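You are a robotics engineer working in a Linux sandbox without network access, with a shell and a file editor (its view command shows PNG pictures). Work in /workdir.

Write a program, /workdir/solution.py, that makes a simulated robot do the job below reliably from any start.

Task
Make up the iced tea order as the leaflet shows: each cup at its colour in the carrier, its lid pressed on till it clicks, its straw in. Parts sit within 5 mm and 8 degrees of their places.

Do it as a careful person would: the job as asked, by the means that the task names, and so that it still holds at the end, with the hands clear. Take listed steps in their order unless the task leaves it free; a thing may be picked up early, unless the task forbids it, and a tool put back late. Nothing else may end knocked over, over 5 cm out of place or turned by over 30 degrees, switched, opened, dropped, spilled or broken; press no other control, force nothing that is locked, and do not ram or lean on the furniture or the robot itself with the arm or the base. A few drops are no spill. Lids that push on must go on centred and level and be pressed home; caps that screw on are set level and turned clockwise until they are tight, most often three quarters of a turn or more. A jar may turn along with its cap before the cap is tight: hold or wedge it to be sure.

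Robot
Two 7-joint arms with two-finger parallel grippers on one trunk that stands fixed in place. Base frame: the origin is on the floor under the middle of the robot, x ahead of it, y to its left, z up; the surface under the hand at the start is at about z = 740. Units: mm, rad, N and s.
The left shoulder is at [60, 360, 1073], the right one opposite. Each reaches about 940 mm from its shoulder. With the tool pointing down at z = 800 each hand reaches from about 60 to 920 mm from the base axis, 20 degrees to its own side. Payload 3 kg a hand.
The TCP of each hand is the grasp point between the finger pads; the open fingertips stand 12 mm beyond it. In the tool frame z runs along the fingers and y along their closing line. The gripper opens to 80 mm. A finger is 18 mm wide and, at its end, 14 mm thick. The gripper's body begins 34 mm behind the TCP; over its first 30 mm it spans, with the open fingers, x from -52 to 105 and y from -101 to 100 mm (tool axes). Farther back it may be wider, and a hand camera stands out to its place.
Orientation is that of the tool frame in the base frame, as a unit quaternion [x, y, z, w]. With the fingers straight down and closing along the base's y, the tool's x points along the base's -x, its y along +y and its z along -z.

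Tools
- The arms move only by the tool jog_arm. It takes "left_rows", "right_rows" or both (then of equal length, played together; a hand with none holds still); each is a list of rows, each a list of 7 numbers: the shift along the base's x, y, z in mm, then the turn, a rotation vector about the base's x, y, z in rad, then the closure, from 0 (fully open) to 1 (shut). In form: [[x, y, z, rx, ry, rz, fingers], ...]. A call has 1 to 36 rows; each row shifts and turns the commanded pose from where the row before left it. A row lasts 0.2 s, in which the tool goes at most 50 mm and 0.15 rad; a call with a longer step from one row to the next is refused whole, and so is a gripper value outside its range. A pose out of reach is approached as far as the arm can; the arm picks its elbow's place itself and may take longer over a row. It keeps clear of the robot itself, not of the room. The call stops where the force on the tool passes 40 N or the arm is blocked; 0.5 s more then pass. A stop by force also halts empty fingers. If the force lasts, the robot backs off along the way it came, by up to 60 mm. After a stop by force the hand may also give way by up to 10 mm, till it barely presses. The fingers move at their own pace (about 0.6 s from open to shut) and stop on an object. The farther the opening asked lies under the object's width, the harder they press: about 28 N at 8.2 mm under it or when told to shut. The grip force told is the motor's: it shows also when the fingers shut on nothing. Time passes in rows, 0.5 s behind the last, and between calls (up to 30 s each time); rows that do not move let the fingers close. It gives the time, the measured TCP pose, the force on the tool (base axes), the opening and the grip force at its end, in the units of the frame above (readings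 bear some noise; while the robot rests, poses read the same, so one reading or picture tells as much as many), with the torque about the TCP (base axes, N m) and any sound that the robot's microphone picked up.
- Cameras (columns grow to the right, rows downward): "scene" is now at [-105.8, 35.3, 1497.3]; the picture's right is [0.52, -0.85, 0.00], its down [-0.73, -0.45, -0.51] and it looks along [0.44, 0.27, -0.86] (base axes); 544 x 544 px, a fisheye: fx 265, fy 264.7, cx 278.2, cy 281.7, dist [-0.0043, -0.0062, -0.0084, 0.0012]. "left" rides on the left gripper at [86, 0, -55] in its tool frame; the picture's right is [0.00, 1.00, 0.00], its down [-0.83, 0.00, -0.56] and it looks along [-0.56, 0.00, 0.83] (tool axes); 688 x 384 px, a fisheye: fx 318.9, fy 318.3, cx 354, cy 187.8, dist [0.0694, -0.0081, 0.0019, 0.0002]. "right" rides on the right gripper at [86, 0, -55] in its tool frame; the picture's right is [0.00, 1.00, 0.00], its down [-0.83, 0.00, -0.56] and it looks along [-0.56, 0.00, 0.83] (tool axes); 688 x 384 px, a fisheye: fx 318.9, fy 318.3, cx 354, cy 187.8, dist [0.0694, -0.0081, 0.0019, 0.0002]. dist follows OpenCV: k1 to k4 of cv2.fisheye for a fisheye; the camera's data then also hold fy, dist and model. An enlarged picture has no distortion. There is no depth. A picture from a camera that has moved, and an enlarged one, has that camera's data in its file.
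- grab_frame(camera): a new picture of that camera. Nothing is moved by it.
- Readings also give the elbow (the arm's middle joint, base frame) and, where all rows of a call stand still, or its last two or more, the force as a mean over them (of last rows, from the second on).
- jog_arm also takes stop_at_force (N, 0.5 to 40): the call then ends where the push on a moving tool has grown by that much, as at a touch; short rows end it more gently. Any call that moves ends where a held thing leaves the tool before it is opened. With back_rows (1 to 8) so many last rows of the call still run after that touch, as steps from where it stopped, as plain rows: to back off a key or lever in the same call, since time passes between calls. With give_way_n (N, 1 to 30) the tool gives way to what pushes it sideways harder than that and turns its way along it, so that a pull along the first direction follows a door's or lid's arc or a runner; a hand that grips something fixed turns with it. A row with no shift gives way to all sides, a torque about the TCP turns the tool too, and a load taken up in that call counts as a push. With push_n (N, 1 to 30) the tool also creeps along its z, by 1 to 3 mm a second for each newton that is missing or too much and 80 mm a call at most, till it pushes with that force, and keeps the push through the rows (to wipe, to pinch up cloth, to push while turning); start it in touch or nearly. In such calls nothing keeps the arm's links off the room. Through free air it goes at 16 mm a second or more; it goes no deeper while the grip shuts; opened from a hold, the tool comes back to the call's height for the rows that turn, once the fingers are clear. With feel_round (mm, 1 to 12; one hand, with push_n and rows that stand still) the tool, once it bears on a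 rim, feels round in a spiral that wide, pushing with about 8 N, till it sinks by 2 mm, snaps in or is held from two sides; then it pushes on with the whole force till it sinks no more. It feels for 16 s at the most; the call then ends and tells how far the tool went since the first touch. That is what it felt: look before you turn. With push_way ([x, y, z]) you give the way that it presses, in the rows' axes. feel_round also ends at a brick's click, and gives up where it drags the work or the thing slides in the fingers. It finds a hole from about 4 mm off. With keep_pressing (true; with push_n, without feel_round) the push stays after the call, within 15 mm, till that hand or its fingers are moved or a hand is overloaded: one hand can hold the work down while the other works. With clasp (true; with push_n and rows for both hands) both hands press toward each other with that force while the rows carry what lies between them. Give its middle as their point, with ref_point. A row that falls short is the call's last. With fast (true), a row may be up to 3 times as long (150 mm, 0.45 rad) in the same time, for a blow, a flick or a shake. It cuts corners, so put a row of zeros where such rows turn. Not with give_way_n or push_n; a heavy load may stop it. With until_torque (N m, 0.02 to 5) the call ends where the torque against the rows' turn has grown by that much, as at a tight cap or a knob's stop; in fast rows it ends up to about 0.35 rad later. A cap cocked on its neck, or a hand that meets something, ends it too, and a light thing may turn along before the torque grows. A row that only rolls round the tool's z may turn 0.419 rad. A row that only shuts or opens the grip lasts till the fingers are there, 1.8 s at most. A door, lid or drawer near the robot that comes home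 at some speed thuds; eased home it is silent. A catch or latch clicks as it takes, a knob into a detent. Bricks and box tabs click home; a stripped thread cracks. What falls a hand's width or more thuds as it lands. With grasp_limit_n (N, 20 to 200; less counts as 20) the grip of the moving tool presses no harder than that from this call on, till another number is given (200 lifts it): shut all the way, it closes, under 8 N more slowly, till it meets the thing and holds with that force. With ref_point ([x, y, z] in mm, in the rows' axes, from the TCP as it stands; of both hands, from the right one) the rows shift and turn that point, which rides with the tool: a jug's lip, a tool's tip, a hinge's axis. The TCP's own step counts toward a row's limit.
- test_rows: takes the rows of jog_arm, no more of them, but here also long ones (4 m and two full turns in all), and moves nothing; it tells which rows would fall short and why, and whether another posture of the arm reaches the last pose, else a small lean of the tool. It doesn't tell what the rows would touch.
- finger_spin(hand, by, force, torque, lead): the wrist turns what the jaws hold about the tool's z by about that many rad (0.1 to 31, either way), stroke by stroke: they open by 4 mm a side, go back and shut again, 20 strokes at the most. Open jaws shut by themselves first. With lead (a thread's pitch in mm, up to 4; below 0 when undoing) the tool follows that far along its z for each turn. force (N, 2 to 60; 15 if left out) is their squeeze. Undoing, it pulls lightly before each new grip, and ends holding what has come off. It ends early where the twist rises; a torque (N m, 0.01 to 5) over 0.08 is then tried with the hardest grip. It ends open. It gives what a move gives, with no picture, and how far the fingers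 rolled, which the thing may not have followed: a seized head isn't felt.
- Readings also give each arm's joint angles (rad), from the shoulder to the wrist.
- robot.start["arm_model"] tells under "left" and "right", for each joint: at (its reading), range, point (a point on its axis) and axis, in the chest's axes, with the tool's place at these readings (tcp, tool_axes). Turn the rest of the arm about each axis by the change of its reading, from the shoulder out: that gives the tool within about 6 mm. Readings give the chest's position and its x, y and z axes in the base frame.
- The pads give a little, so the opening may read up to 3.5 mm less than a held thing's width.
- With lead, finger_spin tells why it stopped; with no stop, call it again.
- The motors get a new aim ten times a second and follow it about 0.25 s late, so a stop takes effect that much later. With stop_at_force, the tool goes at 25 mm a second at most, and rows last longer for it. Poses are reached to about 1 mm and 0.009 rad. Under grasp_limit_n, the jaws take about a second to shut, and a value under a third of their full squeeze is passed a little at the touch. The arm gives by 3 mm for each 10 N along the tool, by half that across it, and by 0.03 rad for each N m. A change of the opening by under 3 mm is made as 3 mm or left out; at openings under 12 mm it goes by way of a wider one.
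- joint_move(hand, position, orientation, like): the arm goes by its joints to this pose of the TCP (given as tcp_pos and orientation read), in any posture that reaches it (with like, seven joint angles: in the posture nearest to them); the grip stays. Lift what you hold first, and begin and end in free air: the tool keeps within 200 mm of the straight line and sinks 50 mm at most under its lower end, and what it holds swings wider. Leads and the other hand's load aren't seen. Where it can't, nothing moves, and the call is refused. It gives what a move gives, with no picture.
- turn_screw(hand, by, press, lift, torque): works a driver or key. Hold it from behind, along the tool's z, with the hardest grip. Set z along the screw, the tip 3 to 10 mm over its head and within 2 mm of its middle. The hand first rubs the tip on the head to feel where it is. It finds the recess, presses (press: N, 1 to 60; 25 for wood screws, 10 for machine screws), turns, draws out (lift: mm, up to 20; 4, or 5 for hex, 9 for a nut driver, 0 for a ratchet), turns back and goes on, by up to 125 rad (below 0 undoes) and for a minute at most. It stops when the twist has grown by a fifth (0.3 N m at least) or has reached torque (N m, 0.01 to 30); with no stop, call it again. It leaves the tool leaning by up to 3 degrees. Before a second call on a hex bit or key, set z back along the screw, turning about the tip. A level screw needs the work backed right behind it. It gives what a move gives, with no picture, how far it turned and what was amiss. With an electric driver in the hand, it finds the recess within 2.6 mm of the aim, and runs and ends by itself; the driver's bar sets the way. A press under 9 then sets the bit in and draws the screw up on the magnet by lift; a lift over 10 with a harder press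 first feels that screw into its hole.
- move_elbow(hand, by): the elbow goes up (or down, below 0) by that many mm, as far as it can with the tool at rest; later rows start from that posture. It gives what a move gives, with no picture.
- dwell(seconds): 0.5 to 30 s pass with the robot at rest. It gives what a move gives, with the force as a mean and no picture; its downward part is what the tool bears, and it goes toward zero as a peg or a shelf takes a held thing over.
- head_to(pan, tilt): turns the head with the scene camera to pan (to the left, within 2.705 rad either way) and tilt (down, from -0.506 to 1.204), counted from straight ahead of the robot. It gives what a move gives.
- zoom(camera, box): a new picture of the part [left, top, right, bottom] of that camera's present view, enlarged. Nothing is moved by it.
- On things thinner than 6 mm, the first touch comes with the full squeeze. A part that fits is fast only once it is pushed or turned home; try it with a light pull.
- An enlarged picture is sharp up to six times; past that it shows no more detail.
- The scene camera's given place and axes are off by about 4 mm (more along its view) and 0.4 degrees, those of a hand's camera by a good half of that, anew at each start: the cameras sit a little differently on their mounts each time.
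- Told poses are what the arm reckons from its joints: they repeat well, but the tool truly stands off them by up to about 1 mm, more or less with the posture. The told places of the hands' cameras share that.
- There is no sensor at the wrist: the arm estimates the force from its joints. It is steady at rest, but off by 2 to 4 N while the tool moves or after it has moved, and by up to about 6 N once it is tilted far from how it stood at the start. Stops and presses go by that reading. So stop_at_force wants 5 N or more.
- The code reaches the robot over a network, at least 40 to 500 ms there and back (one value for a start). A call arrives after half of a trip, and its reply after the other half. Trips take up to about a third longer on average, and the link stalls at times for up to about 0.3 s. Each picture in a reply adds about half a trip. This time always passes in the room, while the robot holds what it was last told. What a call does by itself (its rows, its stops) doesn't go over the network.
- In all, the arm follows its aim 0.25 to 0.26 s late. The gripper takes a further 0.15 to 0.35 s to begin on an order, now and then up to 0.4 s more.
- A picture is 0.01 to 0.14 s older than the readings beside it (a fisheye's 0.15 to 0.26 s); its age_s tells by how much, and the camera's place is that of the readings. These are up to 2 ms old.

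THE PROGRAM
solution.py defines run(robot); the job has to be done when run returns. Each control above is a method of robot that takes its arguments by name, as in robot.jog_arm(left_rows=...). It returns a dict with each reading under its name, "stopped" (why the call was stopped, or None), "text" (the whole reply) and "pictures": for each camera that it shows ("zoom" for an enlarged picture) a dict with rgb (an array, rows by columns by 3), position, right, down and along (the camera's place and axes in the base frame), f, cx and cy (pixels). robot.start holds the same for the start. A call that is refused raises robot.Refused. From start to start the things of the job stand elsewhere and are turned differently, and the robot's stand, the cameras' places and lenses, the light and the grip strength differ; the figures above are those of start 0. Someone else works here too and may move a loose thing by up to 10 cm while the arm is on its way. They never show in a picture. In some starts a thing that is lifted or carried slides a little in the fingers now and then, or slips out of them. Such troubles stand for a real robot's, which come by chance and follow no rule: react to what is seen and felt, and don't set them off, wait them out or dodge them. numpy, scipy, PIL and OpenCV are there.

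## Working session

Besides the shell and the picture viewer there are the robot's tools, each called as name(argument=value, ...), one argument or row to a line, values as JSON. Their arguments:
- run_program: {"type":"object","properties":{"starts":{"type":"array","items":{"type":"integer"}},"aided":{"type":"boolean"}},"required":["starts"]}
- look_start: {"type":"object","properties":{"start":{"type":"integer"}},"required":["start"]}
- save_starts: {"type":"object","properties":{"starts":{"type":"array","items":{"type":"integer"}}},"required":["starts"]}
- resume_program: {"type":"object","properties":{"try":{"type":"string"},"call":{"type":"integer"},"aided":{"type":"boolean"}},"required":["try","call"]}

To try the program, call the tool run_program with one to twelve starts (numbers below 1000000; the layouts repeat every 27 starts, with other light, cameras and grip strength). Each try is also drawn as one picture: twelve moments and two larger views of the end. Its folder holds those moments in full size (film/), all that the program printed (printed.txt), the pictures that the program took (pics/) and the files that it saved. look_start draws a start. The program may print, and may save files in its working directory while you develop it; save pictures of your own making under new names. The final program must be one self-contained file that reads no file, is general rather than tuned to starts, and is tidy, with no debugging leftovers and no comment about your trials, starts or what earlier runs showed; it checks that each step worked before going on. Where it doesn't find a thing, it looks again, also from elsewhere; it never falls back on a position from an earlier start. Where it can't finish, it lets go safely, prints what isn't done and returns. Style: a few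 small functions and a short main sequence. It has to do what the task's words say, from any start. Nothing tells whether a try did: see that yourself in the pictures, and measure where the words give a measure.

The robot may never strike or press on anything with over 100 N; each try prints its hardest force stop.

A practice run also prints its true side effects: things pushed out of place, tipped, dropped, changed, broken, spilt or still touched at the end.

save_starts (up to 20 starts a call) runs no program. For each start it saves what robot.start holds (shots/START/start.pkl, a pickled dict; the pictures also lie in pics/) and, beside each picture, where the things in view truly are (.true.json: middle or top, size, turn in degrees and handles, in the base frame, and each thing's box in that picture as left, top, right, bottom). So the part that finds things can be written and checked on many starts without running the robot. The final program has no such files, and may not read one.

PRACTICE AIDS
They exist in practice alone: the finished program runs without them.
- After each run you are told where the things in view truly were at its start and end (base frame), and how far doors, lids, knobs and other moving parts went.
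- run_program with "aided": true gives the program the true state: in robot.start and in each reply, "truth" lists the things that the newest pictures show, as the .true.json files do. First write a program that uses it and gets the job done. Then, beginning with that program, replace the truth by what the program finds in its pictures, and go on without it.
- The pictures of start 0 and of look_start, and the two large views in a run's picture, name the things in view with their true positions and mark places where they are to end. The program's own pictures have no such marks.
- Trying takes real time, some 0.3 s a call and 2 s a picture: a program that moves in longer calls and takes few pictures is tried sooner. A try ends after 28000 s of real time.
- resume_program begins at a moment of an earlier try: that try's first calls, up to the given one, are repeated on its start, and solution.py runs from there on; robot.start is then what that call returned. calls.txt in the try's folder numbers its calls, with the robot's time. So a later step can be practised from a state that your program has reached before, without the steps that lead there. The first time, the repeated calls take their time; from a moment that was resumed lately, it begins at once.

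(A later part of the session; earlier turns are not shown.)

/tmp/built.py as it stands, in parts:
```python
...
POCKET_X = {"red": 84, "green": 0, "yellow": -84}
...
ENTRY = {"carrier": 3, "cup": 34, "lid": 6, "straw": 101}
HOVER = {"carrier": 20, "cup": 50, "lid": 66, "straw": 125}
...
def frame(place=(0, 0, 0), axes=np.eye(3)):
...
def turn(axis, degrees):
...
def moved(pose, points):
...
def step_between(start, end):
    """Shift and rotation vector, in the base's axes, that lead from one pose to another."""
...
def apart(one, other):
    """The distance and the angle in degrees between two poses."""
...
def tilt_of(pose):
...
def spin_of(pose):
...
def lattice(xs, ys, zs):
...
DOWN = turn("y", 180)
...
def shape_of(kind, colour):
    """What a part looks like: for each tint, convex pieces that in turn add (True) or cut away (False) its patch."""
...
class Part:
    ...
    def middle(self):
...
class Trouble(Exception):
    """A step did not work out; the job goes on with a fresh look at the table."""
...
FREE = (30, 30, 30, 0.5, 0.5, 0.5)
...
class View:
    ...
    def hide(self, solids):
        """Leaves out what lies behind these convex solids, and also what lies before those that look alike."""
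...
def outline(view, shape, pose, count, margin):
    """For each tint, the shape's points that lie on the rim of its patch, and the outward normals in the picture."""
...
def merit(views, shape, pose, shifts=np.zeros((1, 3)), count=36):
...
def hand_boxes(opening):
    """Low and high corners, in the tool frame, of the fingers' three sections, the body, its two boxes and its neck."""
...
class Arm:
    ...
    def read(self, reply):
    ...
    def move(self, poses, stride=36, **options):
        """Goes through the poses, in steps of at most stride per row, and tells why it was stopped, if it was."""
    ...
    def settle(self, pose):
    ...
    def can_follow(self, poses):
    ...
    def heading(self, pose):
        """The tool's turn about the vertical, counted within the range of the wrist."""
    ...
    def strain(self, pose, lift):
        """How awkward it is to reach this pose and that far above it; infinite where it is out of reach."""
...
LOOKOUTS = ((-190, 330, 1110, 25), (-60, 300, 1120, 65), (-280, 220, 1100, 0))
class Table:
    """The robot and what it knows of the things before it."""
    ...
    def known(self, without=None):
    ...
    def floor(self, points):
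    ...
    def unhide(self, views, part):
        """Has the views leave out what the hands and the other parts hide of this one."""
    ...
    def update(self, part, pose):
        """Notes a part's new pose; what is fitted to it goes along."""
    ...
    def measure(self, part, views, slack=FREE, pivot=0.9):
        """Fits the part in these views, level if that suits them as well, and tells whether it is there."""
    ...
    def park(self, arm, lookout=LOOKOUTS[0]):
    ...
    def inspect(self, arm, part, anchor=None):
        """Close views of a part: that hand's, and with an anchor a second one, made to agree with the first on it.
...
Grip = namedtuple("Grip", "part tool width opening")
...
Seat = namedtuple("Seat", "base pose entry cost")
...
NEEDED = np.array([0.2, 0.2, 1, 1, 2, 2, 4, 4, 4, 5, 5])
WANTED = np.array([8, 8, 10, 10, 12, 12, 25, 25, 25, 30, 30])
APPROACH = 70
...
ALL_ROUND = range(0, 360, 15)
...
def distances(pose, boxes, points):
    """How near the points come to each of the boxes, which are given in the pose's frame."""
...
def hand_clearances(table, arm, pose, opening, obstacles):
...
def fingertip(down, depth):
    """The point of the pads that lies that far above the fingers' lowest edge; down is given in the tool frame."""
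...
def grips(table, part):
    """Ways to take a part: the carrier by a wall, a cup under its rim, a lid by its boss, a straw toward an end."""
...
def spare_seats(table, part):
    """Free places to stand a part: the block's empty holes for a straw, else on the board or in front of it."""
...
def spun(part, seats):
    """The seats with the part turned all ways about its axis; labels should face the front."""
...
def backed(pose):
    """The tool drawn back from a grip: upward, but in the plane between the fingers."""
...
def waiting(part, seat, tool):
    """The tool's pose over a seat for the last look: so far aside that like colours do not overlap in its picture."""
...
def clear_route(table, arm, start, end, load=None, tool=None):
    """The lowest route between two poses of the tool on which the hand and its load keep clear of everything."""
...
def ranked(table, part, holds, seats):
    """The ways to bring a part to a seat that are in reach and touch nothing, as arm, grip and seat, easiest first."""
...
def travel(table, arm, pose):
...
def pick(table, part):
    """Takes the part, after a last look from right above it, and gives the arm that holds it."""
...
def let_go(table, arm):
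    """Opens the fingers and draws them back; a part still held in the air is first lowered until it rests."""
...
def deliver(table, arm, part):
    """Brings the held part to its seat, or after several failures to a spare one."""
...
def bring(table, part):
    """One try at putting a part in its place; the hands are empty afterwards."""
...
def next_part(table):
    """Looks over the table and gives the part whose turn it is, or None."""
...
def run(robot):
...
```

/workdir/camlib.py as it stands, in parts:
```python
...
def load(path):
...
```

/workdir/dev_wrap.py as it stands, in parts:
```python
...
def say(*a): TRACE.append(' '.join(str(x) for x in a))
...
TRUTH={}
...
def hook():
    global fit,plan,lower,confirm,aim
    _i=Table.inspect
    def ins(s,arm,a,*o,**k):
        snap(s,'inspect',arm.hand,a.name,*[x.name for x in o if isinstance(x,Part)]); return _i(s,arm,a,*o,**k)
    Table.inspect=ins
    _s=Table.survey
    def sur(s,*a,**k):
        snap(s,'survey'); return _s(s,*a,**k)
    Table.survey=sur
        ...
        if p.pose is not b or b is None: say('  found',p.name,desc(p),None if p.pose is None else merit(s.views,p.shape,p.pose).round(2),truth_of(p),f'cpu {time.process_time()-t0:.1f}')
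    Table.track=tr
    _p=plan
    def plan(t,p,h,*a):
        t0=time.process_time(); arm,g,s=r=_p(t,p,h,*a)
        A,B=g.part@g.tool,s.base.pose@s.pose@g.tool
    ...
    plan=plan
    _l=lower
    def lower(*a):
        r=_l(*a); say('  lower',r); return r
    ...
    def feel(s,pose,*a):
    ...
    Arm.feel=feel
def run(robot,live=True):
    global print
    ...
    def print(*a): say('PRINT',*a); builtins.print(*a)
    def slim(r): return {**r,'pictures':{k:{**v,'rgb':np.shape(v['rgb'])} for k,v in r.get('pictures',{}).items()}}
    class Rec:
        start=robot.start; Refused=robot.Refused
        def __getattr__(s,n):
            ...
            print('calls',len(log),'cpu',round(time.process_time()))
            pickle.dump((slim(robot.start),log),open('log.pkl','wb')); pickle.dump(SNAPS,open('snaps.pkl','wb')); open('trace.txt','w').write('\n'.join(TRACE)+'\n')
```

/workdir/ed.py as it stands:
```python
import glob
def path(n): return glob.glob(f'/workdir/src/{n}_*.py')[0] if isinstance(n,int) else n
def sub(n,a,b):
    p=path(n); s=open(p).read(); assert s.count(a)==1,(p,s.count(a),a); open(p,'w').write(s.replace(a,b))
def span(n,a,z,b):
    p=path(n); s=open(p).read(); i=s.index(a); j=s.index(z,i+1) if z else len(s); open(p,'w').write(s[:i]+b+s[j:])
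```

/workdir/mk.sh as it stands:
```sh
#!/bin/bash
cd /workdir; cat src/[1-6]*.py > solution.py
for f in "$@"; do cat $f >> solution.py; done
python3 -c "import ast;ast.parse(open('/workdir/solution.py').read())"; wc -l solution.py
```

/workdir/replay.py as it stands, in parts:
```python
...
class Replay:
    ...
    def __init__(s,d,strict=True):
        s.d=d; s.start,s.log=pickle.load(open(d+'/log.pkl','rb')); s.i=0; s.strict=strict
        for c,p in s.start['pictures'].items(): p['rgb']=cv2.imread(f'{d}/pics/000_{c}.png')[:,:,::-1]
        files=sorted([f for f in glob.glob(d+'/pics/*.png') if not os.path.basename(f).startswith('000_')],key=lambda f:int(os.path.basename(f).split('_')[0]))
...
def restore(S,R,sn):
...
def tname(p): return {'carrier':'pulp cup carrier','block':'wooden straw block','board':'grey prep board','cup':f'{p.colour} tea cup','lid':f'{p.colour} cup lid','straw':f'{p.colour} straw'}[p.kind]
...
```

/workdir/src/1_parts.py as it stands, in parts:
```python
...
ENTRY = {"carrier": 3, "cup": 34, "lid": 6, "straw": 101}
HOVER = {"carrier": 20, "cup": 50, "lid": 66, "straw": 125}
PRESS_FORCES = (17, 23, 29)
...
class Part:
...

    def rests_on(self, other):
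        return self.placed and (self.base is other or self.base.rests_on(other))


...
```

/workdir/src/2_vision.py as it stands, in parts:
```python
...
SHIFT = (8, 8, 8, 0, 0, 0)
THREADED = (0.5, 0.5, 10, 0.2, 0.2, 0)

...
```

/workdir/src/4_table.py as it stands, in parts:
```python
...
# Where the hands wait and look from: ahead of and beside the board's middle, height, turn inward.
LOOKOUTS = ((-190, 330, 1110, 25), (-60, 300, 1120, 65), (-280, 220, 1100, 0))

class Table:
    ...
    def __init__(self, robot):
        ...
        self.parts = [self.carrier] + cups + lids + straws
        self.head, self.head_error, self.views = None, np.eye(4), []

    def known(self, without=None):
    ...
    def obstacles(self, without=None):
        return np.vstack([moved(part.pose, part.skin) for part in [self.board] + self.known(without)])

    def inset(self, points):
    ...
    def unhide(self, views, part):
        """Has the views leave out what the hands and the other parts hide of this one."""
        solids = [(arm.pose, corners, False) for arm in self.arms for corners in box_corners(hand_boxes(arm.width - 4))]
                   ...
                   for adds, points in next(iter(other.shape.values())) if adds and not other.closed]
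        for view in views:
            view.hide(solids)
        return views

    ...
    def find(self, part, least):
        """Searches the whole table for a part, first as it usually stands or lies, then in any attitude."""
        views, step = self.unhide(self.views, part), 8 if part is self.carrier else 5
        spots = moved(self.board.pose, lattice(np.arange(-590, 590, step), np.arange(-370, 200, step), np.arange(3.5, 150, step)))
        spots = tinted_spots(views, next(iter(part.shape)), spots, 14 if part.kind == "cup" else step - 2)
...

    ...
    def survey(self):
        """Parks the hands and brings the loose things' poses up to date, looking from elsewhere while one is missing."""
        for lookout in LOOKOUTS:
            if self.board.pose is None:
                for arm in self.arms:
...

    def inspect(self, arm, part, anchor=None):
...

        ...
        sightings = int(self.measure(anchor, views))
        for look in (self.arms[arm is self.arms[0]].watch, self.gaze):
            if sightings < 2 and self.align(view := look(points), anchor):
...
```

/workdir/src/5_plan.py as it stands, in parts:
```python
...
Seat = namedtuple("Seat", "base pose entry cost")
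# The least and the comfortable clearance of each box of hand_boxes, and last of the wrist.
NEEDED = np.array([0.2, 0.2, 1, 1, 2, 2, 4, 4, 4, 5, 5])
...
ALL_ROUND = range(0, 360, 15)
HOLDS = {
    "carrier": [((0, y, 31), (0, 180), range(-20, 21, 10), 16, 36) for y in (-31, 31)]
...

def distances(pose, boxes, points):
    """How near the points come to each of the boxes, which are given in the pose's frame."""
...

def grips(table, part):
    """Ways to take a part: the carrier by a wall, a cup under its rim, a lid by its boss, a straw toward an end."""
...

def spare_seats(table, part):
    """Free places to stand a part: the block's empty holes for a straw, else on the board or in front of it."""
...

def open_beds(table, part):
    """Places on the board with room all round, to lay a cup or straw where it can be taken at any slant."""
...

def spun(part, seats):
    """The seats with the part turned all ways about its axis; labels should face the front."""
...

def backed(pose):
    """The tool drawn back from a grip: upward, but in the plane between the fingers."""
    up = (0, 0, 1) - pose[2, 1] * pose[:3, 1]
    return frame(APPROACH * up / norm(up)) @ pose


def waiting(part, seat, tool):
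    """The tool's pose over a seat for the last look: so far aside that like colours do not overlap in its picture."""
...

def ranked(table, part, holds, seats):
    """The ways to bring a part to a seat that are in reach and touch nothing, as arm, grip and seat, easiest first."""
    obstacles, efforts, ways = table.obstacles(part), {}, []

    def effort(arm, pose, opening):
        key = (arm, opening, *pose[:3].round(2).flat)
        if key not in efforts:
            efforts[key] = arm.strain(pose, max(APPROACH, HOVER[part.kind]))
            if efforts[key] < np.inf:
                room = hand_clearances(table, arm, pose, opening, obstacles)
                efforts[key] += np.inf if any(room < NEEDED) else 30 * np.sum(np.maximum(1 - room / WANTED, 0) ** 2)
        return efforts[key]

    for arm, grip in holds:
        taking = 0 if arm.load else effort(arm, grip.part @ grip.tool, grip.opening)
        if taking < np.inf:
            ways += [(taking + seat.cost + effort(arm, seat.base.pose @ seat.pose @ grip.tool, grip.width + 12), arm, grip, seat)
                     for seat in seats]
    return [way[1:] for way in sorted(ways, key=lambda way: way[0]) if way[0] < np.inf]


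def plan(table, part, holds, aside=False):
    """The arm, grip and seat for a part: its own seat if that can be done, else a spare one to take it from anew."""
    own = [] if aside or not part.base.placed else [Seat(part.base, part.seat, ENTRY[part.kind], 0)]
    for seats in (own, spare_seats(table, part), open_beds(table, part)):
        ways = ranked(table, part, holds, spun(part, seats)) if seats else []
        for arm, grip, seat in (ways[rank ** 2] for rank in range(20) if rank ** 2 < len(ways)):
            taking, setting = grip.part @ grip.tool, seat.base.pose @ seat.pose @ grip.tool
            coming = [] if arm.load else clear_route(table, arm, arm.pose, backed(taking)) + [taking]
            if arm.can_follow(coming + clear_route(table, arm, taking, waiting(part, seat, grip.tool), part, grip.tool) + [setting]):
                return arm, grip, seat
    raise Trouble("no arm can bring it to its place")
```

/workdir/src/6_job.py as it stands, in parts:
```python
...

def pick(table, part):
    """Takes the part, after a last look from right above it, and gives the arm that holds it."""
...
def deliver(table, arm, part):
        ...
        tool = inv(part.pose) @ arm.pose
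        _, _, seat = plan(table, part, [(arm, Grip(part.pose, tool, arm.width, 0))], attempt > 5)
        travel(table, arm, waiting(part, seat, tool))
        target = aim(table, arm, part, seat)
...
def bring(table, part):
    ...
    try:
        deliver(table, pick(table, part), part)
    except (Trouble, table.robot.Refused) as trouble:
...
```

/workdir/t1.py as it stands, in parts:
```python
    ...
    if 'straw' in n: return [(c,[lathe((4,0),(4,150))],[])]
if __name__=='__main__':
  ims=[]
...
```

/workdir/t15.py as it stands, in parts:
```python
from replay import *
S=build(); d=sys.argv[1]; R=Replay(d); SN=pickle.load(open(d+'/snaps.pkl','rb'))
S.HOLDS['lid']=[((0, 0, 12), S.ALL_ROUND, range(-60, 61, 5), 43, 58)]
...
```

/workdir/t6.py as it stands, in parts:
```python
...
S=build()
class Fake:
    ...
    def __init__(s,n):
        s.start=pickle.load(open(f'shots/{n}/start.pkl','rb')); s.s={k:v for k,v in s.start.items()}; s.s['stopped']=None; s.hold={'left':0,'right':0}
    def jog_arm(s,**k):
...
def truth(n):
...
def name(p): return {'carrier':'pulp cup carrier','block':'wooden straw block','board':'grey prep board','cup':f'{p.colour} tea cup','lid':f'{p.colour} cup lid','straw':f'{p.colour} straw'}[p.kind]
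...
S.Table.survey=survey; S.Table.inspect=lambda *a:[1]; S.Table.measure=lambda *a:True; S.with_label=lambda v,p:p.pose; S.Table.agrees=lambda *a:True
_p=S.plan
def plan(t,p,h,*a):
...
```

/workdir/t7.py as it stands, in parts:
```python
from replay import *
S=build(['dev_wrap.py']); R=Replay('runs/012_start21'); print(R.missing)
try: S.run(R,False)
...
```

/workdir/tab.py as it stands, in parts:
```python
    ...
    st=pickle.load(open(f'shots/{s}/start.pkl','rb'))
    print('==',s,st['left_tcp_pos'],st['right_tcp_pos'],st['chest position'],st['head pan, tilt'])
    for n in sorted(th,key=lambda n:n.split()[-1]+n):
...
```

View /tmp/m.png

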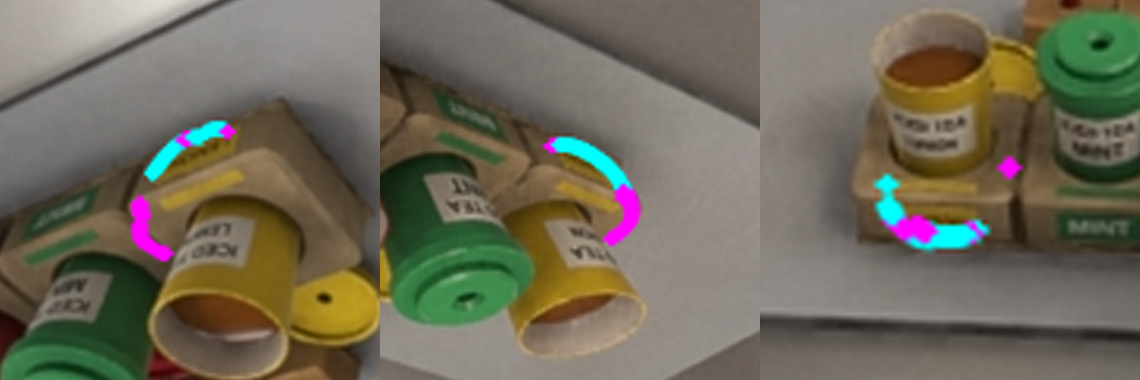

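```bash
cd /workdir && cp -r src old/src_017 && python3 - <<'E'
from ed import *
# parts
sub(1,'''    def rests_on(self, other):''','''    def flipped(self):
        """The pose, end for end, in which a straw or a lid shows the same outline."""
        return self.pose @ frame((0, 0, 9 if self.kind == "lid" else self.height)) @ DOWN

    def rests_on(self, other):''')
# table
sub(4,'LOOKOUTS = ((-190, 330, 1110, 25), (-60, 300, 1120, 65), (-280, 220, 1100, 0))','LOOKOUTS = ((-190, 330, 1110, 25), (15, 250, 1040, 85), (-280, 220, 1100, 0))')
sub(4,'''        self.head, self.head_error, self.views = None, np.eye(4), []
''','''        self.head, self.head_error, self.views, self.giver = None, np.eye(4), [], None

    def partner(self, arm):
        return self.arms[arm is self.arms[0]]
''')
sub(4,'''        return np.vstack([moved(part.pose, part.skin) for part in [self.board] + self.known(without)])
''','''        """Points on all things but that one, and on a hand that holds a part out to the other."""
        points = [moved(part.pose, part.skin) for part in [self.board] + self.known(without)]
        if self.giver:
            points += [moved(self.giver.pose, lattice(*np.linspace(*box, 7).T)) for box in hand_boxes(self.giver.width)]
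        return np.vstack(points)
''')
sub(4,'''        """Has the views leave out what the hands and the other parts hide of this one."""''','''        """Has the views leave out what the hands and the other parts hide of this one, and the label of its colour."""''')
sub(4,'''        for view in views:
            view.hide(solids)''','''        if part.colour and self.carrier.pose is not None:
            solids.append((self.carrier.pose, lattice((-22, 22), (-40, -30), (10, 38)) + (POCKET_X[part.colour], 0, 0), True))
        for view in views:
            view.hide(solids)''')
sub(4,'''        """Searches the whole table for a part, first as it usually stands or lies, then in any attitude."""
        views, step = self.unhide(self.views, part), 8 if part is self.carrier else 5
''','''        """Searches the whole table for a part: in its seat, then as it usually stands or lies, then in any attitude."""
        views, step = self.unhide(self.views, part), 8 if part is self.carrier else 5
        if part.kind == "straw" and part.base.placed and merit(views, part.shape, part.base.pose @ part.seat)[0] > 0.3:
            return part.base.pose @ part.seat
''')
sub(4,'''        for lookout in LOOKOUTS:
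            if self.board''','''        failures = max([0] + [part.tries - 1 for part in self.parts if part.pose is None])
        for lookout in np.roll(LOOKOUTS, -failures, axis=0):
            if self.board''')
sub(4,'(self.arms[arm is self.arms[0]].watch, self.gaze)','(self.partner(arm).watch, self.gaze)')
# plan
sub(5,'''# The least and the comfortable''','''Way = namedtuple("Way", "arm grip seat")
# The least and the comfortable''')
span(5,'HOLDS = {','def distances','''TOP_HOLDS = {
    "block": [((x, 0, 24), (0, 180), range(-40, 41, 10), 40, 58) for x in range(-60, 61, 20)],
    "carrier": [((0, y, 31), (0, 180), range(-20, 21, 10), 16, 36) for y in (-31, 31)]
               + [((x, 0, 31), (90, 270), range(-20, 21, 10), 36, 55) for x in (-42, 42)],
    "cup": [((0, 0, 80), ALL_ROUND, range(-88, 89, 8), 56, 76)],
    "lid": [((0, 0, 12), ALL_ROUND, range(-45, 46, 5), 43, 58)],
    "straw": [((0, 0, 137), ALL_ROUND, range(-108, 109, 6), 7.5, 28)],
}
FOOT_HOLDS = {
    "cup": [((0, 0, 16), ALL_ROUND, range(60, 301, 15), 46, 70)],
    "lid": [((0, 0, 1.5), ALL_ROUND, range(80, 281, 10), 62.5, 78)],
    "straw": [((0, 0, z), range(0, 360, 30), range(60, 301, 15), 7.5, 22) for z in (13, 38, 63)],
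}


''')
span(5,'def grips(table, part):','def spare_seats','''def grips(table, part, holds):
    """Ways to take a part. At the top that is the carrier by a wall, a cup under its rim and a lid by its boss."""
    poses = [part.pose] + [part.flipped()] * (part.kind == "straw")
    for pose, (point, sides, pitches, width, opening) in itertools.product(poses, holds.get(part.kind, [])):
        uphill = turn("z", np.degrees(np.arctan2(pose[2, 1], pose[2, 0])) if part.colour else 0)
        if part.kind == "straw":
            pose, uphill = pose @ uphill, np.eye(4)
        above = moved(pose, point)[2] - table.floor(moved(pose, point))
        for side, pitch in itertools.product(sides, pitches):
            tool, pinch = frame(point) @ uphill @ turn("z", side) @ turn("y", 180 - pitch), np.array([0, 0, 4])
            if part.kind == "lid" and holds is TOP_HOLDS:
                pinch = fingertip(-tool[2, :3], 2.3)
            elif part.kind == "straw" and above < 12:
                pinch = fingertip(-(pose @ tool)[2, :3], max(above, 4) - 0.8)
            if (pose @ tool)[2, 2] < (0.1 if table.giver else -0.4):
                yield Grip(pose, tool @ frame(-pinch), width, opening)


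''')
span(5,'def open_beds','def spun','''def offering(table, arm, part):
    """Places in the air before the board where that arm holds a part out, top first, to the other one."""
    attitude = turn("y", 90 * arm.side) @ frame((0, 0, -part.height))
    return [Seat(table.board, frame((x, -170, 230)) @ attitude, 0, 0) for x in (0, 60, 120)]


''')
span(5,'def backed(pose):','def waiting','''def backed(pose):
    """The tool drawn back from a grip: upward in the plane between the fingers, or straight back if it lies flat."""
    way = (0, 0, 1) - pose[2, 1] * pose[:3, 1] if tilt_of(pose) > 105 else -pose[:3, 2]
    return frame(APPROACH * way / norm(way)) @ pose


''')
span(5,'def ranked',None,'''def ranked(table, part, holds, seats):
    """The ways to bring a part to a seat that are in reach and touch nothing, easiest first."""
    obstacles, efforts, ways = table.obstacles(part), {}, []

    def effort(arm, pose, opening):
        key = (arm, opening, *pose[:3].round(2).flat)
        if key not in efforts:
            efforts[key] = arm.strain(pose, HOVER.get(part.kind, APPROACH))
            if efforts[key] < np.inf:
                room = hand_clearances(table, arm, pose, opening, obstacles)
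                efforts[key] += np.inf if any(room < NEEDED) else 30 * np.sum(np.maximum(1 - room / WANTED, 0) ** 2)
        return efforts[key]

    for arm, grip in holds:
        taking = 0 if arm.load else effort(arm, grip.part @ grip.tool, grip.opening)
        if taking < np.inf:
            ways += [(taking + seat.cost + effort(arm, seat.base.pose @ seat.pose @ grip.tool, grip.width + 12), Way(arm, grip, seat))
                     for seat in seats]
    return [way for cost, way in sorted(ways, key=lambda entry: entry[0]) if cost < np.inf]


def best_way(table, part, arms, some_grips, seats):
    """The easiest way that the arm can really follow, or None."""
    ways = ranked(table, part, itertools.product(arms, some_grips), seats) if seats else []
    for arm, grip, seat in (ways[rank ** 2] for rank in range(20) if rank ** 2 < len(ways)):
        taking, setting = grip.part @ grip.tool, seat.base.pose @ seat.pose @ grip.tool
        coming = [] if arm.load else clear_route(table, arm, arm.pose, backed(taking)) + [taking]
        going = [] if table.giver else clear_route(table, arm, taking, waiting(part, seat, grip.tool), part, grip.tool) + [setting]
        if arm.can_follow(coming + going):
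            return Way(arm, grip, seat)
    return None


def plan(table, part, arms, some_grips, aside=False):
    """The way to a part's own seat if there is one, else to a spare seat from which to take it anew, or None."""
    own = [] if aside or not part.base.placed else [Seat(part.base, part.seat, ENTRY[part.kind], 0)]
    return (best_way(table, part, arms, some_grips, spun(part, own))
            or best_way(table, part, arms, some_grips, spun(part, spare_seats(table, part))))


def sliding_way(table, thing, part, shift):
    """What to hold and how, to slide a thing with all that is in it away from a part; None if something is in the way."""
    riders = [thing] + [other for other in table.parts if other.rests_on(thing)]
    fixed = np.vstack([moved(other.pose, other.skin) for other in [table.board] + table.known(part) if other not in riders])
    swept = np.vstack([fixed - share * shift for share in np.linspace(0, 1, 12)])
    if distances(thing.pose, thing.bounds, swept)[0] < 5:
        return None
    for handle in sorted(riders, key=lambda rider: -rider.middle() @ shift):
        if handle.kind != "straw" and not handle.closed:
            clear = [grip for grip in grips(table, handle, TOP_HOLDS)
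                     if distances(grip.part @ grip.tool, hand_boxes(grip.width), swept).min() > 5]
            seat = Seat(table.board, inv(table.board.pose) @ frame(shift) @ handle.pose, 0, 0)
            if way := best_way(table, handle, table.arms, clear, [seat]):
                return handle, way
    return None


''')
sub(1,'HOVER = {"carrier": 20,','HOVER = {"block": 20, "carrier": 20,')
sub(5,'HOVER.get(part.kind, APPROACH)','max(APPROACH, HOVER[part.kind])')
# job
span(6,'def pick(table, part):','def aim','''def pick(table, part, way):
    """Takes the part, after a last look from right before it, and gives the arm that holds it."""
    arm, grip, _ = way
    if not table.giver:
        table.park(table.partner(arm))
    part.pose, arm.opening = grip.part, grip.opening
    travel(table, arm, backed(part.pose @ grip.tool))
    anchor = table.carrier if part.kind == "straw" else part if tilt_of(part.pose) > 1 else None
    views = table.inspect(arm, part, None if table.giver else anchor)
    if not views or not table.measure(part, views, HELD_OUT if table.giver else FREE):
        part.pose = part.pose if part.placed or table.giver else None
        raise Trouble("it is not where it was")
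    target = part.pose @ grip.tool
    if any(apart(target, grip.part @ grip.tool) > (8, 6)):
        raise Trouble("it lies otherwise than it seemed")
    arm.settle(frame(0.5 * step_between(target, backed(target))[:3]) @ target)
    if arm.feel(target) > 3.5:
        raise Trouble("the fingers met something")
    arm.grip(0)
    if abs(arm.width - grip.width) > 4.5:
        part.pose = part.flipped() if part.kind == "lid" and not part.placed else part.pose
        raise Trouble("the fingers did not close on it")
    arm.load = part
    return arm


def hand_over(table, part, way):
    """Takes the part by its foot and holds it out to the other arm; gives that one once it has it by the top."""
    giver = pick(table, part, way)
    taker, origin = table.partner(giver), giver.pose
    travel(table, giver, table.board.pose @ way.seat.pose @ inv(part.pose) @ giver.pose)
    table.giver = giver
    try:
        straight = [grip for grip in grips(table, part, TOP_HOLDS) if grip.tool[2, 2] < -0.98]
        if not (way := plan(table, part, [taker], straight)):
            raise Trouble("the other hand cannot take it over")
        pick(table, part, way)
        giver.load = None
        return taker
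    finally:
        table.giver, empty = None, giver if taker.load else taker
        let_go(table, empty)
        table.park(empty)
        if giver.load:
            travel(table, giver, backed(origin))


def make_room(table, part):
    """Slides the carrier, or else the block, along its length away from a part that lies too close to it."""
    for thing, near, ends in ((table.carrier, 110, (-235, 235)), (table.block, 40, (-40, 40))):
        if thing not in table.known(part) or distances(thing.pose, thing.bounds, moved(part.pose, part.skin))[0] > near:
            continue
        shifts = [(x - moved(inv(table.board.pose), thing.middle())[0]) * table.board.pose[:3, 0] for x in ends]
        for shift in sorted(shifts, key=lambda shift: -norm(thing.middle() + shift - part.middle())):
            if norm(shift) < 20:
                break
            if found := sliding_way(table, thing, part, shift):
                arm = pick(table, *found)
                arm.load, start = None, arm.pose
                arm.move([frame(shift) @ start], 5, stop_at_force=12)
                table.update(thing, frame(step_between(start, arm.pose)[:3] * (1, 1, 0)) @ thing.pose)
                return


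def fetch(table, part):
    """Gets the part into a hand that can set it down the right way up, and gives that arm."""
    if way := plan(table, part, table.arms, list(grips(table, part, TOP_HOLDS))):
        return pick(table, part, way)
    for arm in sorted(table.arms, key=lambda arm: norm(arm.shoulder - part.middle())):
        if way := best_way(table, part, [arm], grips(table, part, FOOT_HOLDS), spun(part, offering(table, arm, part))):
            return hand_over(table, part, way)
    make_room(table, part)
    raise Trouble("no hand could get at it")


''')
sub(6,'''        _, _, seat = plan(table, part, [(arm, Grip(part.pose, tool, arm.width, 0))], attempt > 5)
''','''        if not (way := plan(table, part, [arm], [Grip(part.pose, tool, arm.width, 0)], attempt > 5)):
            break
        seat = way.seat
''')
sub(6,'deliver(table, pick(table, part), part)','deliver(table, fetch(table, part), part)')
sub(2,'''THREADED =''','''HELD_OUT = (1, 1, 1, 0.02, 0.02, 0)
THREADED =''')
sub('dev_wrap.py','global fit,plan,lower','global fit,best_way,lower')
span('dev_wrap.py','    _p=plan','    _l=lower','''    _p=best_way
    def best_way(t,p,*a):
        t0=time.process_time(); r=_p(t,p,*a)
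        if not r: say('  no way',p.name,len(a[2]),f'cpu {time.process_time()-t0:.1f}'); return r
        arm,g,s=r; A,B=g.part@g.tool,s.base.pose@s.pose@g.tool
        say('PLAN',p.name,arm.hand,'held' if arm.load else f'take h{arm.heading(A):.0f} l{180-tilt_of(A):.0f}',f'set h{arm.heading(B):.0f} l{180-tilt_of(B):.0f}',s.base.name,s.pose[:3,3].round(),f'spin {spin_of(s.pose):.0f} cpu {time.process_time()-t0:.1f}'); return r
''')
E
./mk.sh dev_wrap.py; head -3 runs/017_start5/calls.txt; tail -3 runs/017_start5/calls.txt
```

```text
1241 solution.py
1 1.7 s jog_arm
2 3.3 s jog_arm
3 4.5 s head_to
410 696.8 s zoom
411 697.0 s zoom
412 697.2 s zoom
```

```bash
cd /workdir && python3 - <<'E'
from ed import *
span('t6.py','_p=S.plan',None,'''_p=S.best_way
def best_way(t,p,*a):
    t0=time.process_time(); r=_p(t,p,*a)
    if not r: return r
    arm,g,s=r; R.w[arm.hand]=g.width
    A,B=g.part@g.tool,s.base.pose@s.pose@g.tool
    if not arm.load and VERBOSE:
        ob=t.obstacles(p); c=[S.hand_clearances(t,arm,P,o,ob) for P,o in((A,g.opening),(B,g.width+12))]
        print(' ',p.name.ljust(13),arm.hand.ljust(5),f'take h{arm.heading(A):.0f} l{180-S.tilt_of(A):.0f} c{c[0][:6].min():.0f}/{c[0][6:].min():.0f}',f'set h{arm.heading(B):.0f} l{180-S.tilt_of(B):.0f} c{c[1][:6].min():.0f}/{c[1][6:].min():.0f}',*([s.base.name,s.pose[:3,3].round(),f'spin {S.spin_of(s.pose):.0f}'] if s.base is not p.base or (p.kind=='cup' and s.cost) else []),f'cpu {time.process_time()-t0:.1f}')
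    return r
S.best_way=best_way; VERBOSE=True
if __name__=='__main__':
  for n in map(int,sys.argv[1:]):
    print('==',n); TH=truth(n); R=Fake(n); S.run(R)
''')
sub('t6.py',"or s.w\n","or s.w[h]\n")
sub('t6.py',"s.hold={'left':0,'right':0}","s.w={}")
E
cat > t16.py <<'E'
# kinematic dry run from the last state of a run
exec(open('t6.py').read().replace("__name__=='__main__'","0"))
for d in sys.argv[1:]:
    print('==',d); R=Fake(int(d.split('start')[1])%27); sn=[s for s in pickle.load(open(d+'/snaps.pkl','rb')) if s['what']=='survey'][-1]
    t=restore(S,R,sn)
    for a in t.arms: a.read(R.start)
    for p in t.parts:
        p.tries=0; x=sn['truth'][tname(p)]
        if p.kind=='lid' and not p.placed and x['tilt']>90: p.pose=S.frame(x['centre'])@S.DOWN@S.frame((0,0,-8))
    while p:=S.next_part(t):
        p.tries+=2; S.bring(t,p)
    print([p.name for p in t.parts if not p.placed])
E
python3 t16.py runs/017_start{20,1,5,13}
```

```text
== runs/017_start20
  red lid       right take h33 l45 c5/8 set h33 l45 c103/80 board [318. -51. 105.] spin -0 cpu 1.0
yellow straw: no hand could get at it
  yellow straw  left  take h-68 l19 c1/19 set h56 l66 c22/38 cpu 0.8
[]
== runs/017_start1
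  red lid       right take h-3 l40 c4/5 set h-3 l40 c103/90 board [319. -22. 105.] spin -0 cpu 1.1
green straw: no hand could get at it
  block         left  take h-89 l0 c6/18 set h-89 l0 c8/18 board [40. 76. 12.] spin 180 cpu 0.2
green straw: no hand could get at it
  green straw   left  take h-86 l22 c1/14 set h-179 l66 c20/30 cpu 0.8
[]
== runs/017_start5
  yellow lid    left  take h75 l30 c3/26 set h-90 l60 c113/83 board [ 104. -170.  230.] spin 75 cpu 1.0
  yellow lid    right take h52 l83 c7/38 set h45 l10 c10/29 board [220. -55.  12.] spin 75 cpu 1.7
  yellow lid    left  take h-48 l0 c4/31 set h-48 l0 c103/124 board [-318.  -53.  105.] spin -0 cpu 1.3
red straw: no hand could get at it
  yellow straw  left  take h-30 l6 c97/90 set h0 l6 c27/24 cpu 1.2
  red straw     right take h72 l20 c1/18 set h180 l72 c22/33 cpu 1.2
[]
== runs/017_start13
red lid: no hand could get at it
yellow lid: no hand could get at it
red lid: no hand could get at it
yellow lid: no hand could get at it
red lid: no hand could get at it
yellow lid: no hand could get at it
['red lid', 'yellow lid', 'red straw', 'yellow straw']
```

```bash
cd /workdir && python3 - <<'E'
from ed import *
sub(5,'distances(thing.pose, thing.bounds, swept)[0] < 5:','distances(thing.pose, thing.bounds * (1.05, 0.85, 1), swept)[0] == 0:')
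sub('dev_wrap.py','start=robot.start; Refused','start=START(robot); Refused')
sub('dev_wrap.py','pickle.dump((slim(robot.start),log)','pickle.dump((slim(Rec.start),log)')
sub('dev_wrap.py','def run(robot,live=True):','def START(robot): return robot.start\ndef run(robot,live=True):')
sub('replay.py',"p['rgb']=cv2.imread(f'{d}/pics/000_{c}.png')[:,:,::-1]","p['rgb']=np.zeros(p['rgb'],np.uint8)")
E
cat > res.py <<'E'
# res.py run[:call] ... -> dev_state.py with the table's state at the first survey at or after that call
import sys,pickle,base64,zlib
states=[]
for a in sys.argv[1:]:
    d,_,k=a.partition(':'); d='runs/'+d
    st,log=pickle.load(open(d+'/log.pkl','rb')); SN=[s for s in pickle.load(open(d+'/snaps.pkl','rb')) if s['what']=='survey']
    sn=[s for s in SN if s['at']>=int(k)][0] if k else SN[-1]
    st.pop('truth',None); r=log[sn['at']-1][2]
    states.append((r['left_tcp_pos']+r['right_tcp_pos'],st,sn)); print(d,'call',sn['at'],'t',r['t'],[n for n,p in sn['parts'].items() if not p['placed']][2:])
open('dev_state.py','w').write(f'''
import base64,zlib
STATES=pickle.loads(zlib.decompress(base64.b64decode({base64.b64encode(zlib.compress(pickle.dumps(states)))!r})))
def START(robot):
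    _,st,sn=min(STATES,key=lambda s:norm(np.subtract(s[0],list(robot.start['left_tcp_pos'])+list(robot.start['right_tcp_pos']))))
    TRUTH.update(sn['truth']); _i=Table.__init__
    def init(t,r):
        _i(t,r); by={{p.name:p for p in [t.board,t.block]+t.parts}}
        for n,d in sn['parts'].items(): by[n].__dict__.update(d); by[n].tries=min(by[n].tries,1)
        for p in t.parts:
            if p.kind=='lid' and p.base.closed: p.shape=shape_of('lid on cup',p.colour)
            if p.tries and not p.placed: p.pose=None
        for a,d in zip(t.arms,sn['arms']): a.opening,a.camera_error=d['opening'],d['camera_error']
        t.head_error=sn['head_error']; t.head={{**sn['head'],'rgb':np.zeros(sn['head']['rgb'])}}; t.views=[1]
    Table.__init__=init
    return {{**st,**robot.start,'pictures':{{k:{{**v,'rgb':np.zeros(v['rgb'],np.uint8)}} for k,v in st['pictures'].items()}}}}
''')
E
python3 t16.py runs/017_start13; python3 res.py 017_start20 017_start1 017_start5 017_start13; ./mk.sh dev_wrap.py dev_state.py
```

```text
== runs/017_start13
  yellow cup    left  take h-53 l0 c24/20 set h-53 l0 c76/121 board [-318.  -38.   16.] spin 0 cpu 0.8
red lid: no hand could get at it
  yellow lid    left  take h-75 l10 c5/4 set h65 l81 c173/107 board [ -16. -170.  230.] spin 135 cpu 0.5
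  yellow lid    right take h65 l81 c13/41 set h15 l10 c10/27 board [ 60. -85.  12.] spin 90 cpu 2.4
  red lid       left  take h15 l20 c8/12 set h69 l73 c179/135 board [ -16. -170.  230.] spin -135 cpu 0.5
  red lid       right take h77 l80 c6/39 set h30 l10 c10/37 board [120. -55.  12.] spin -180 cpu 2.0
  yellow lid    left  take h-54 l0 c8/32 set h-39 l0 c4/24 cpu 1.9
  red lid       left  take h-39 l0 c8/36 set h-39 l0 c4/26 cpu 1.5
  red straw     left  take h-30 l0 c13/28 set h-15 l0 c28/24 cpu 1.7
  yellow straw  left  take h-15 l0 c98/104 set h0 l0 c28/24 cpu 1.5
[]
1242 solution.pyTraceback (most recent call last):
  File "/workdir/res.py", line 9, in <module>
    states.append((r['left_tcp_pos']+r['right_tcp_pos'],st,sn)); print(d,'call',sn['at'],'t',r['t'],[n for n,p in sn['parts'].items() if not p['placed']][2:])
                   ~^^^^^^^^^^^^^^^^
KeyError: 'left_tcp_pos'
cat: dev_state.py: No such file or directory
```

```bash
cd /workdir && python3 - <<'E'
from ed import *
sub('res.py',"r=log[sn['at']-1][2]","at=max(i for i in range(sn['at']) if log[i][0] in ('jog_arm','joint_move') and isinstance(log[i][2],dict)); r=log[at][2]")
sub('res.py',"'call',sn['at']","'call',at+1")
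E
python3 res.py 017_start20 017_start1 017_start5 017_start13; ./mk.sh dev_wrap.py dev_state.py
```

```text
runs/017_start20 call 440 t 931.7 ['yellow straw']
runs/017_start1 call 291 t 517.7 ['green straw']
runs/017_start5 call 391 t 673.3 ['yellow lid', 'red straw', 'yellow straw']
runs/017_start13 call 317 t 571.9 ['red lid', 'yellow lid', 'red straw', 'yellow straw']
1258 solution.py
```

resume_program(
  try="017_start5",
  call=391,
  aided=true,
)

```text
start 5: the program ran to its end; ended at 1003 s after 177 calls; force stops 0; side effects: none; picture: runs/018_start5/film.png
truly, at the start (base frame, mm): pulp cup carrier middle [623.0, 47.0, 771.0], turned -111.0 degrees; yellow tea cup middle [808.0, 220.0, 800.0], turned 10.0 degrees; yellow straw middle [786.0, 46.0, 832.0], turned -90.0 degrees; green tea cup middle [742.0, 346.0, 800.0], turned -111.0 degrees; green straw middle [786.0, -4.0, 832.0], turned -90.0 degrees; red tea cup middle [621.0, 268.0, 800.0], turned 150.0 degrees; red straw middle [786.0, 96.0, 832.0], turned -90.0 degrees; yellow cup lid middle [712.0, -254.0, 760.0], turned -90.0 degrees; green cup lid middle [803.0, -117.0, 760.0], turned -154.0 degrees; red cup lid middle [656.0, -136.0, 760.0], turned -180.0 degrees; grey prep board middle [711.0, 46.0, 746.0], turned -90.0 degrees; wooden straw block middle [786.0, 46.0, 768.0], turned -90.0 degrees; small toast square middle [839.0, 290.0, 1468.0], turned -93.0 degrees; frankfurter piece middle [839.0, 195.0, 1470.0], turned -91.0 degrees
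truly, at the end (base frame, mm): pulp cup carrier middle [658.0, 276.0, 771.0], turned -89.0 degrees; yellow tea cup middle [657.0, 361.0, 804.0], turned -89.0 degrees; yellow straw middle [657.0, 361.0, 835.0], turned -73.0 degrees; green tea cup middle [659.0, 276.0, 804.0], turned -89.0 degrees; green straw middle [658.0, 276.0, 835.0], turned -89.0 degrees; red tea cup middle [660.0, 192.0, 804.0], turned -89.0 degrees; red straw middle [659.0, 192.0, 835.0], turned -135.0 degrees; yellow cup lid middle [657.0, 361.0, 853.0], turned 31.0 degrees; green cup lid middle [659.0, 276.0, 853.0], turned -122.0 degrees; red cup lid middle [660.0, 192.0, 853.0], turned 146.0 degrees
yellow lid: the fingers did not close on it
red straw: no hand could get at it
yellow straw: it lies otherwise than it seemed
The order is made up.
calls 177 cpu 56
```

resume_program(
  try="017_start1",
  call=291,
  aided=true,
)

```text
start 1: the program ran to its end; ended at 880 s after 494 calls; force stops 0; side effects: none; picture: runs/019_start1/film.png
truly, at the start (base frame, mm): pulp cup carrier middle [598.0, 38.0, 771.0], turned 136.0 degrees; yellow tea cup middle [792.0, 234.0, 800.0], turned -119.0 degrees; yellow straw middle [768.0, 71.0, 832.0], turned -89.0 degrees; green tea cup middle [700.0, 401.0, 800.0], turned -12.0 degrees; green straw middle [770.0, 21.0, 832.0], turned -89.0 degrees; red tea cup middle [662.0, 220.0, 800.0], turned -15.0 degrees; red straw middle [767.0, 121.0, 832.0], turned -89.0 degrees; yellow cup lid middle [722.0, -231.0, 760.0], turned 41.0 degrees; green cup lid middle [795.0, -117.0, 760.0], turned 0.0 degrees; red cup lid middle [611.0, -126.0, 760.0], turned 87.0 degrees; grey prep board middle [693.0, 69.0, 746.0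], turned -89.0 degrees; wooden straw block middle [768.0, 71.0, 768.0], turned -89.0 degrees
truly, at the end (base frame, mm): pulp cup carrier middle [676.0, -163.0, 771.0], turned -89.0 degrees; yellow tea cup middle [676.0, -79.0, 804.0], turned -91.0 degrees; yellow straw middle [675.0, -80.0, 835.0], turned -88.0 degrees; green tea cup middle [677.0, -162.0, 804.0], turned -89.0 degrees; green straw middle [664.0, -208.0, 794.0], turned 86.0 degrees; red tea cup middle [678.0, -248.0, 804.0], turned -89.0 degrees; red straw middle [678.0, -249.0, 835.0], turned -88.0 degrees; yellow cup lid middle [676.0, -79.0, 853.0], turned 86.0 degrees; green cup lid middle [677.0, -162.0, 853.0], turned 26.0 degrees; red cup lid middle [678.0, -248.0, 853.0], turned 79.0 degrees; wooden straw block middle [769.0, 30.0, 768.0], turned -89.0 degrees; grey prep board middle [693.0, 69.0, 746.0], turned -89.0 degrees; iced tea leaflet middle [953.0, 65.0, 873.0], turned -89.0 degrees
green straw: no hand could get at it
green straw: no hand could get at it
green straw: it does not go into its place
green straw: no hand could get at it
green straw: no hand could get at it
green straw: no hand could get at it
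green straw: no hand could get at it
green straw: no hand could get at it
Not done: green straw
calls 494 cpu 192
```

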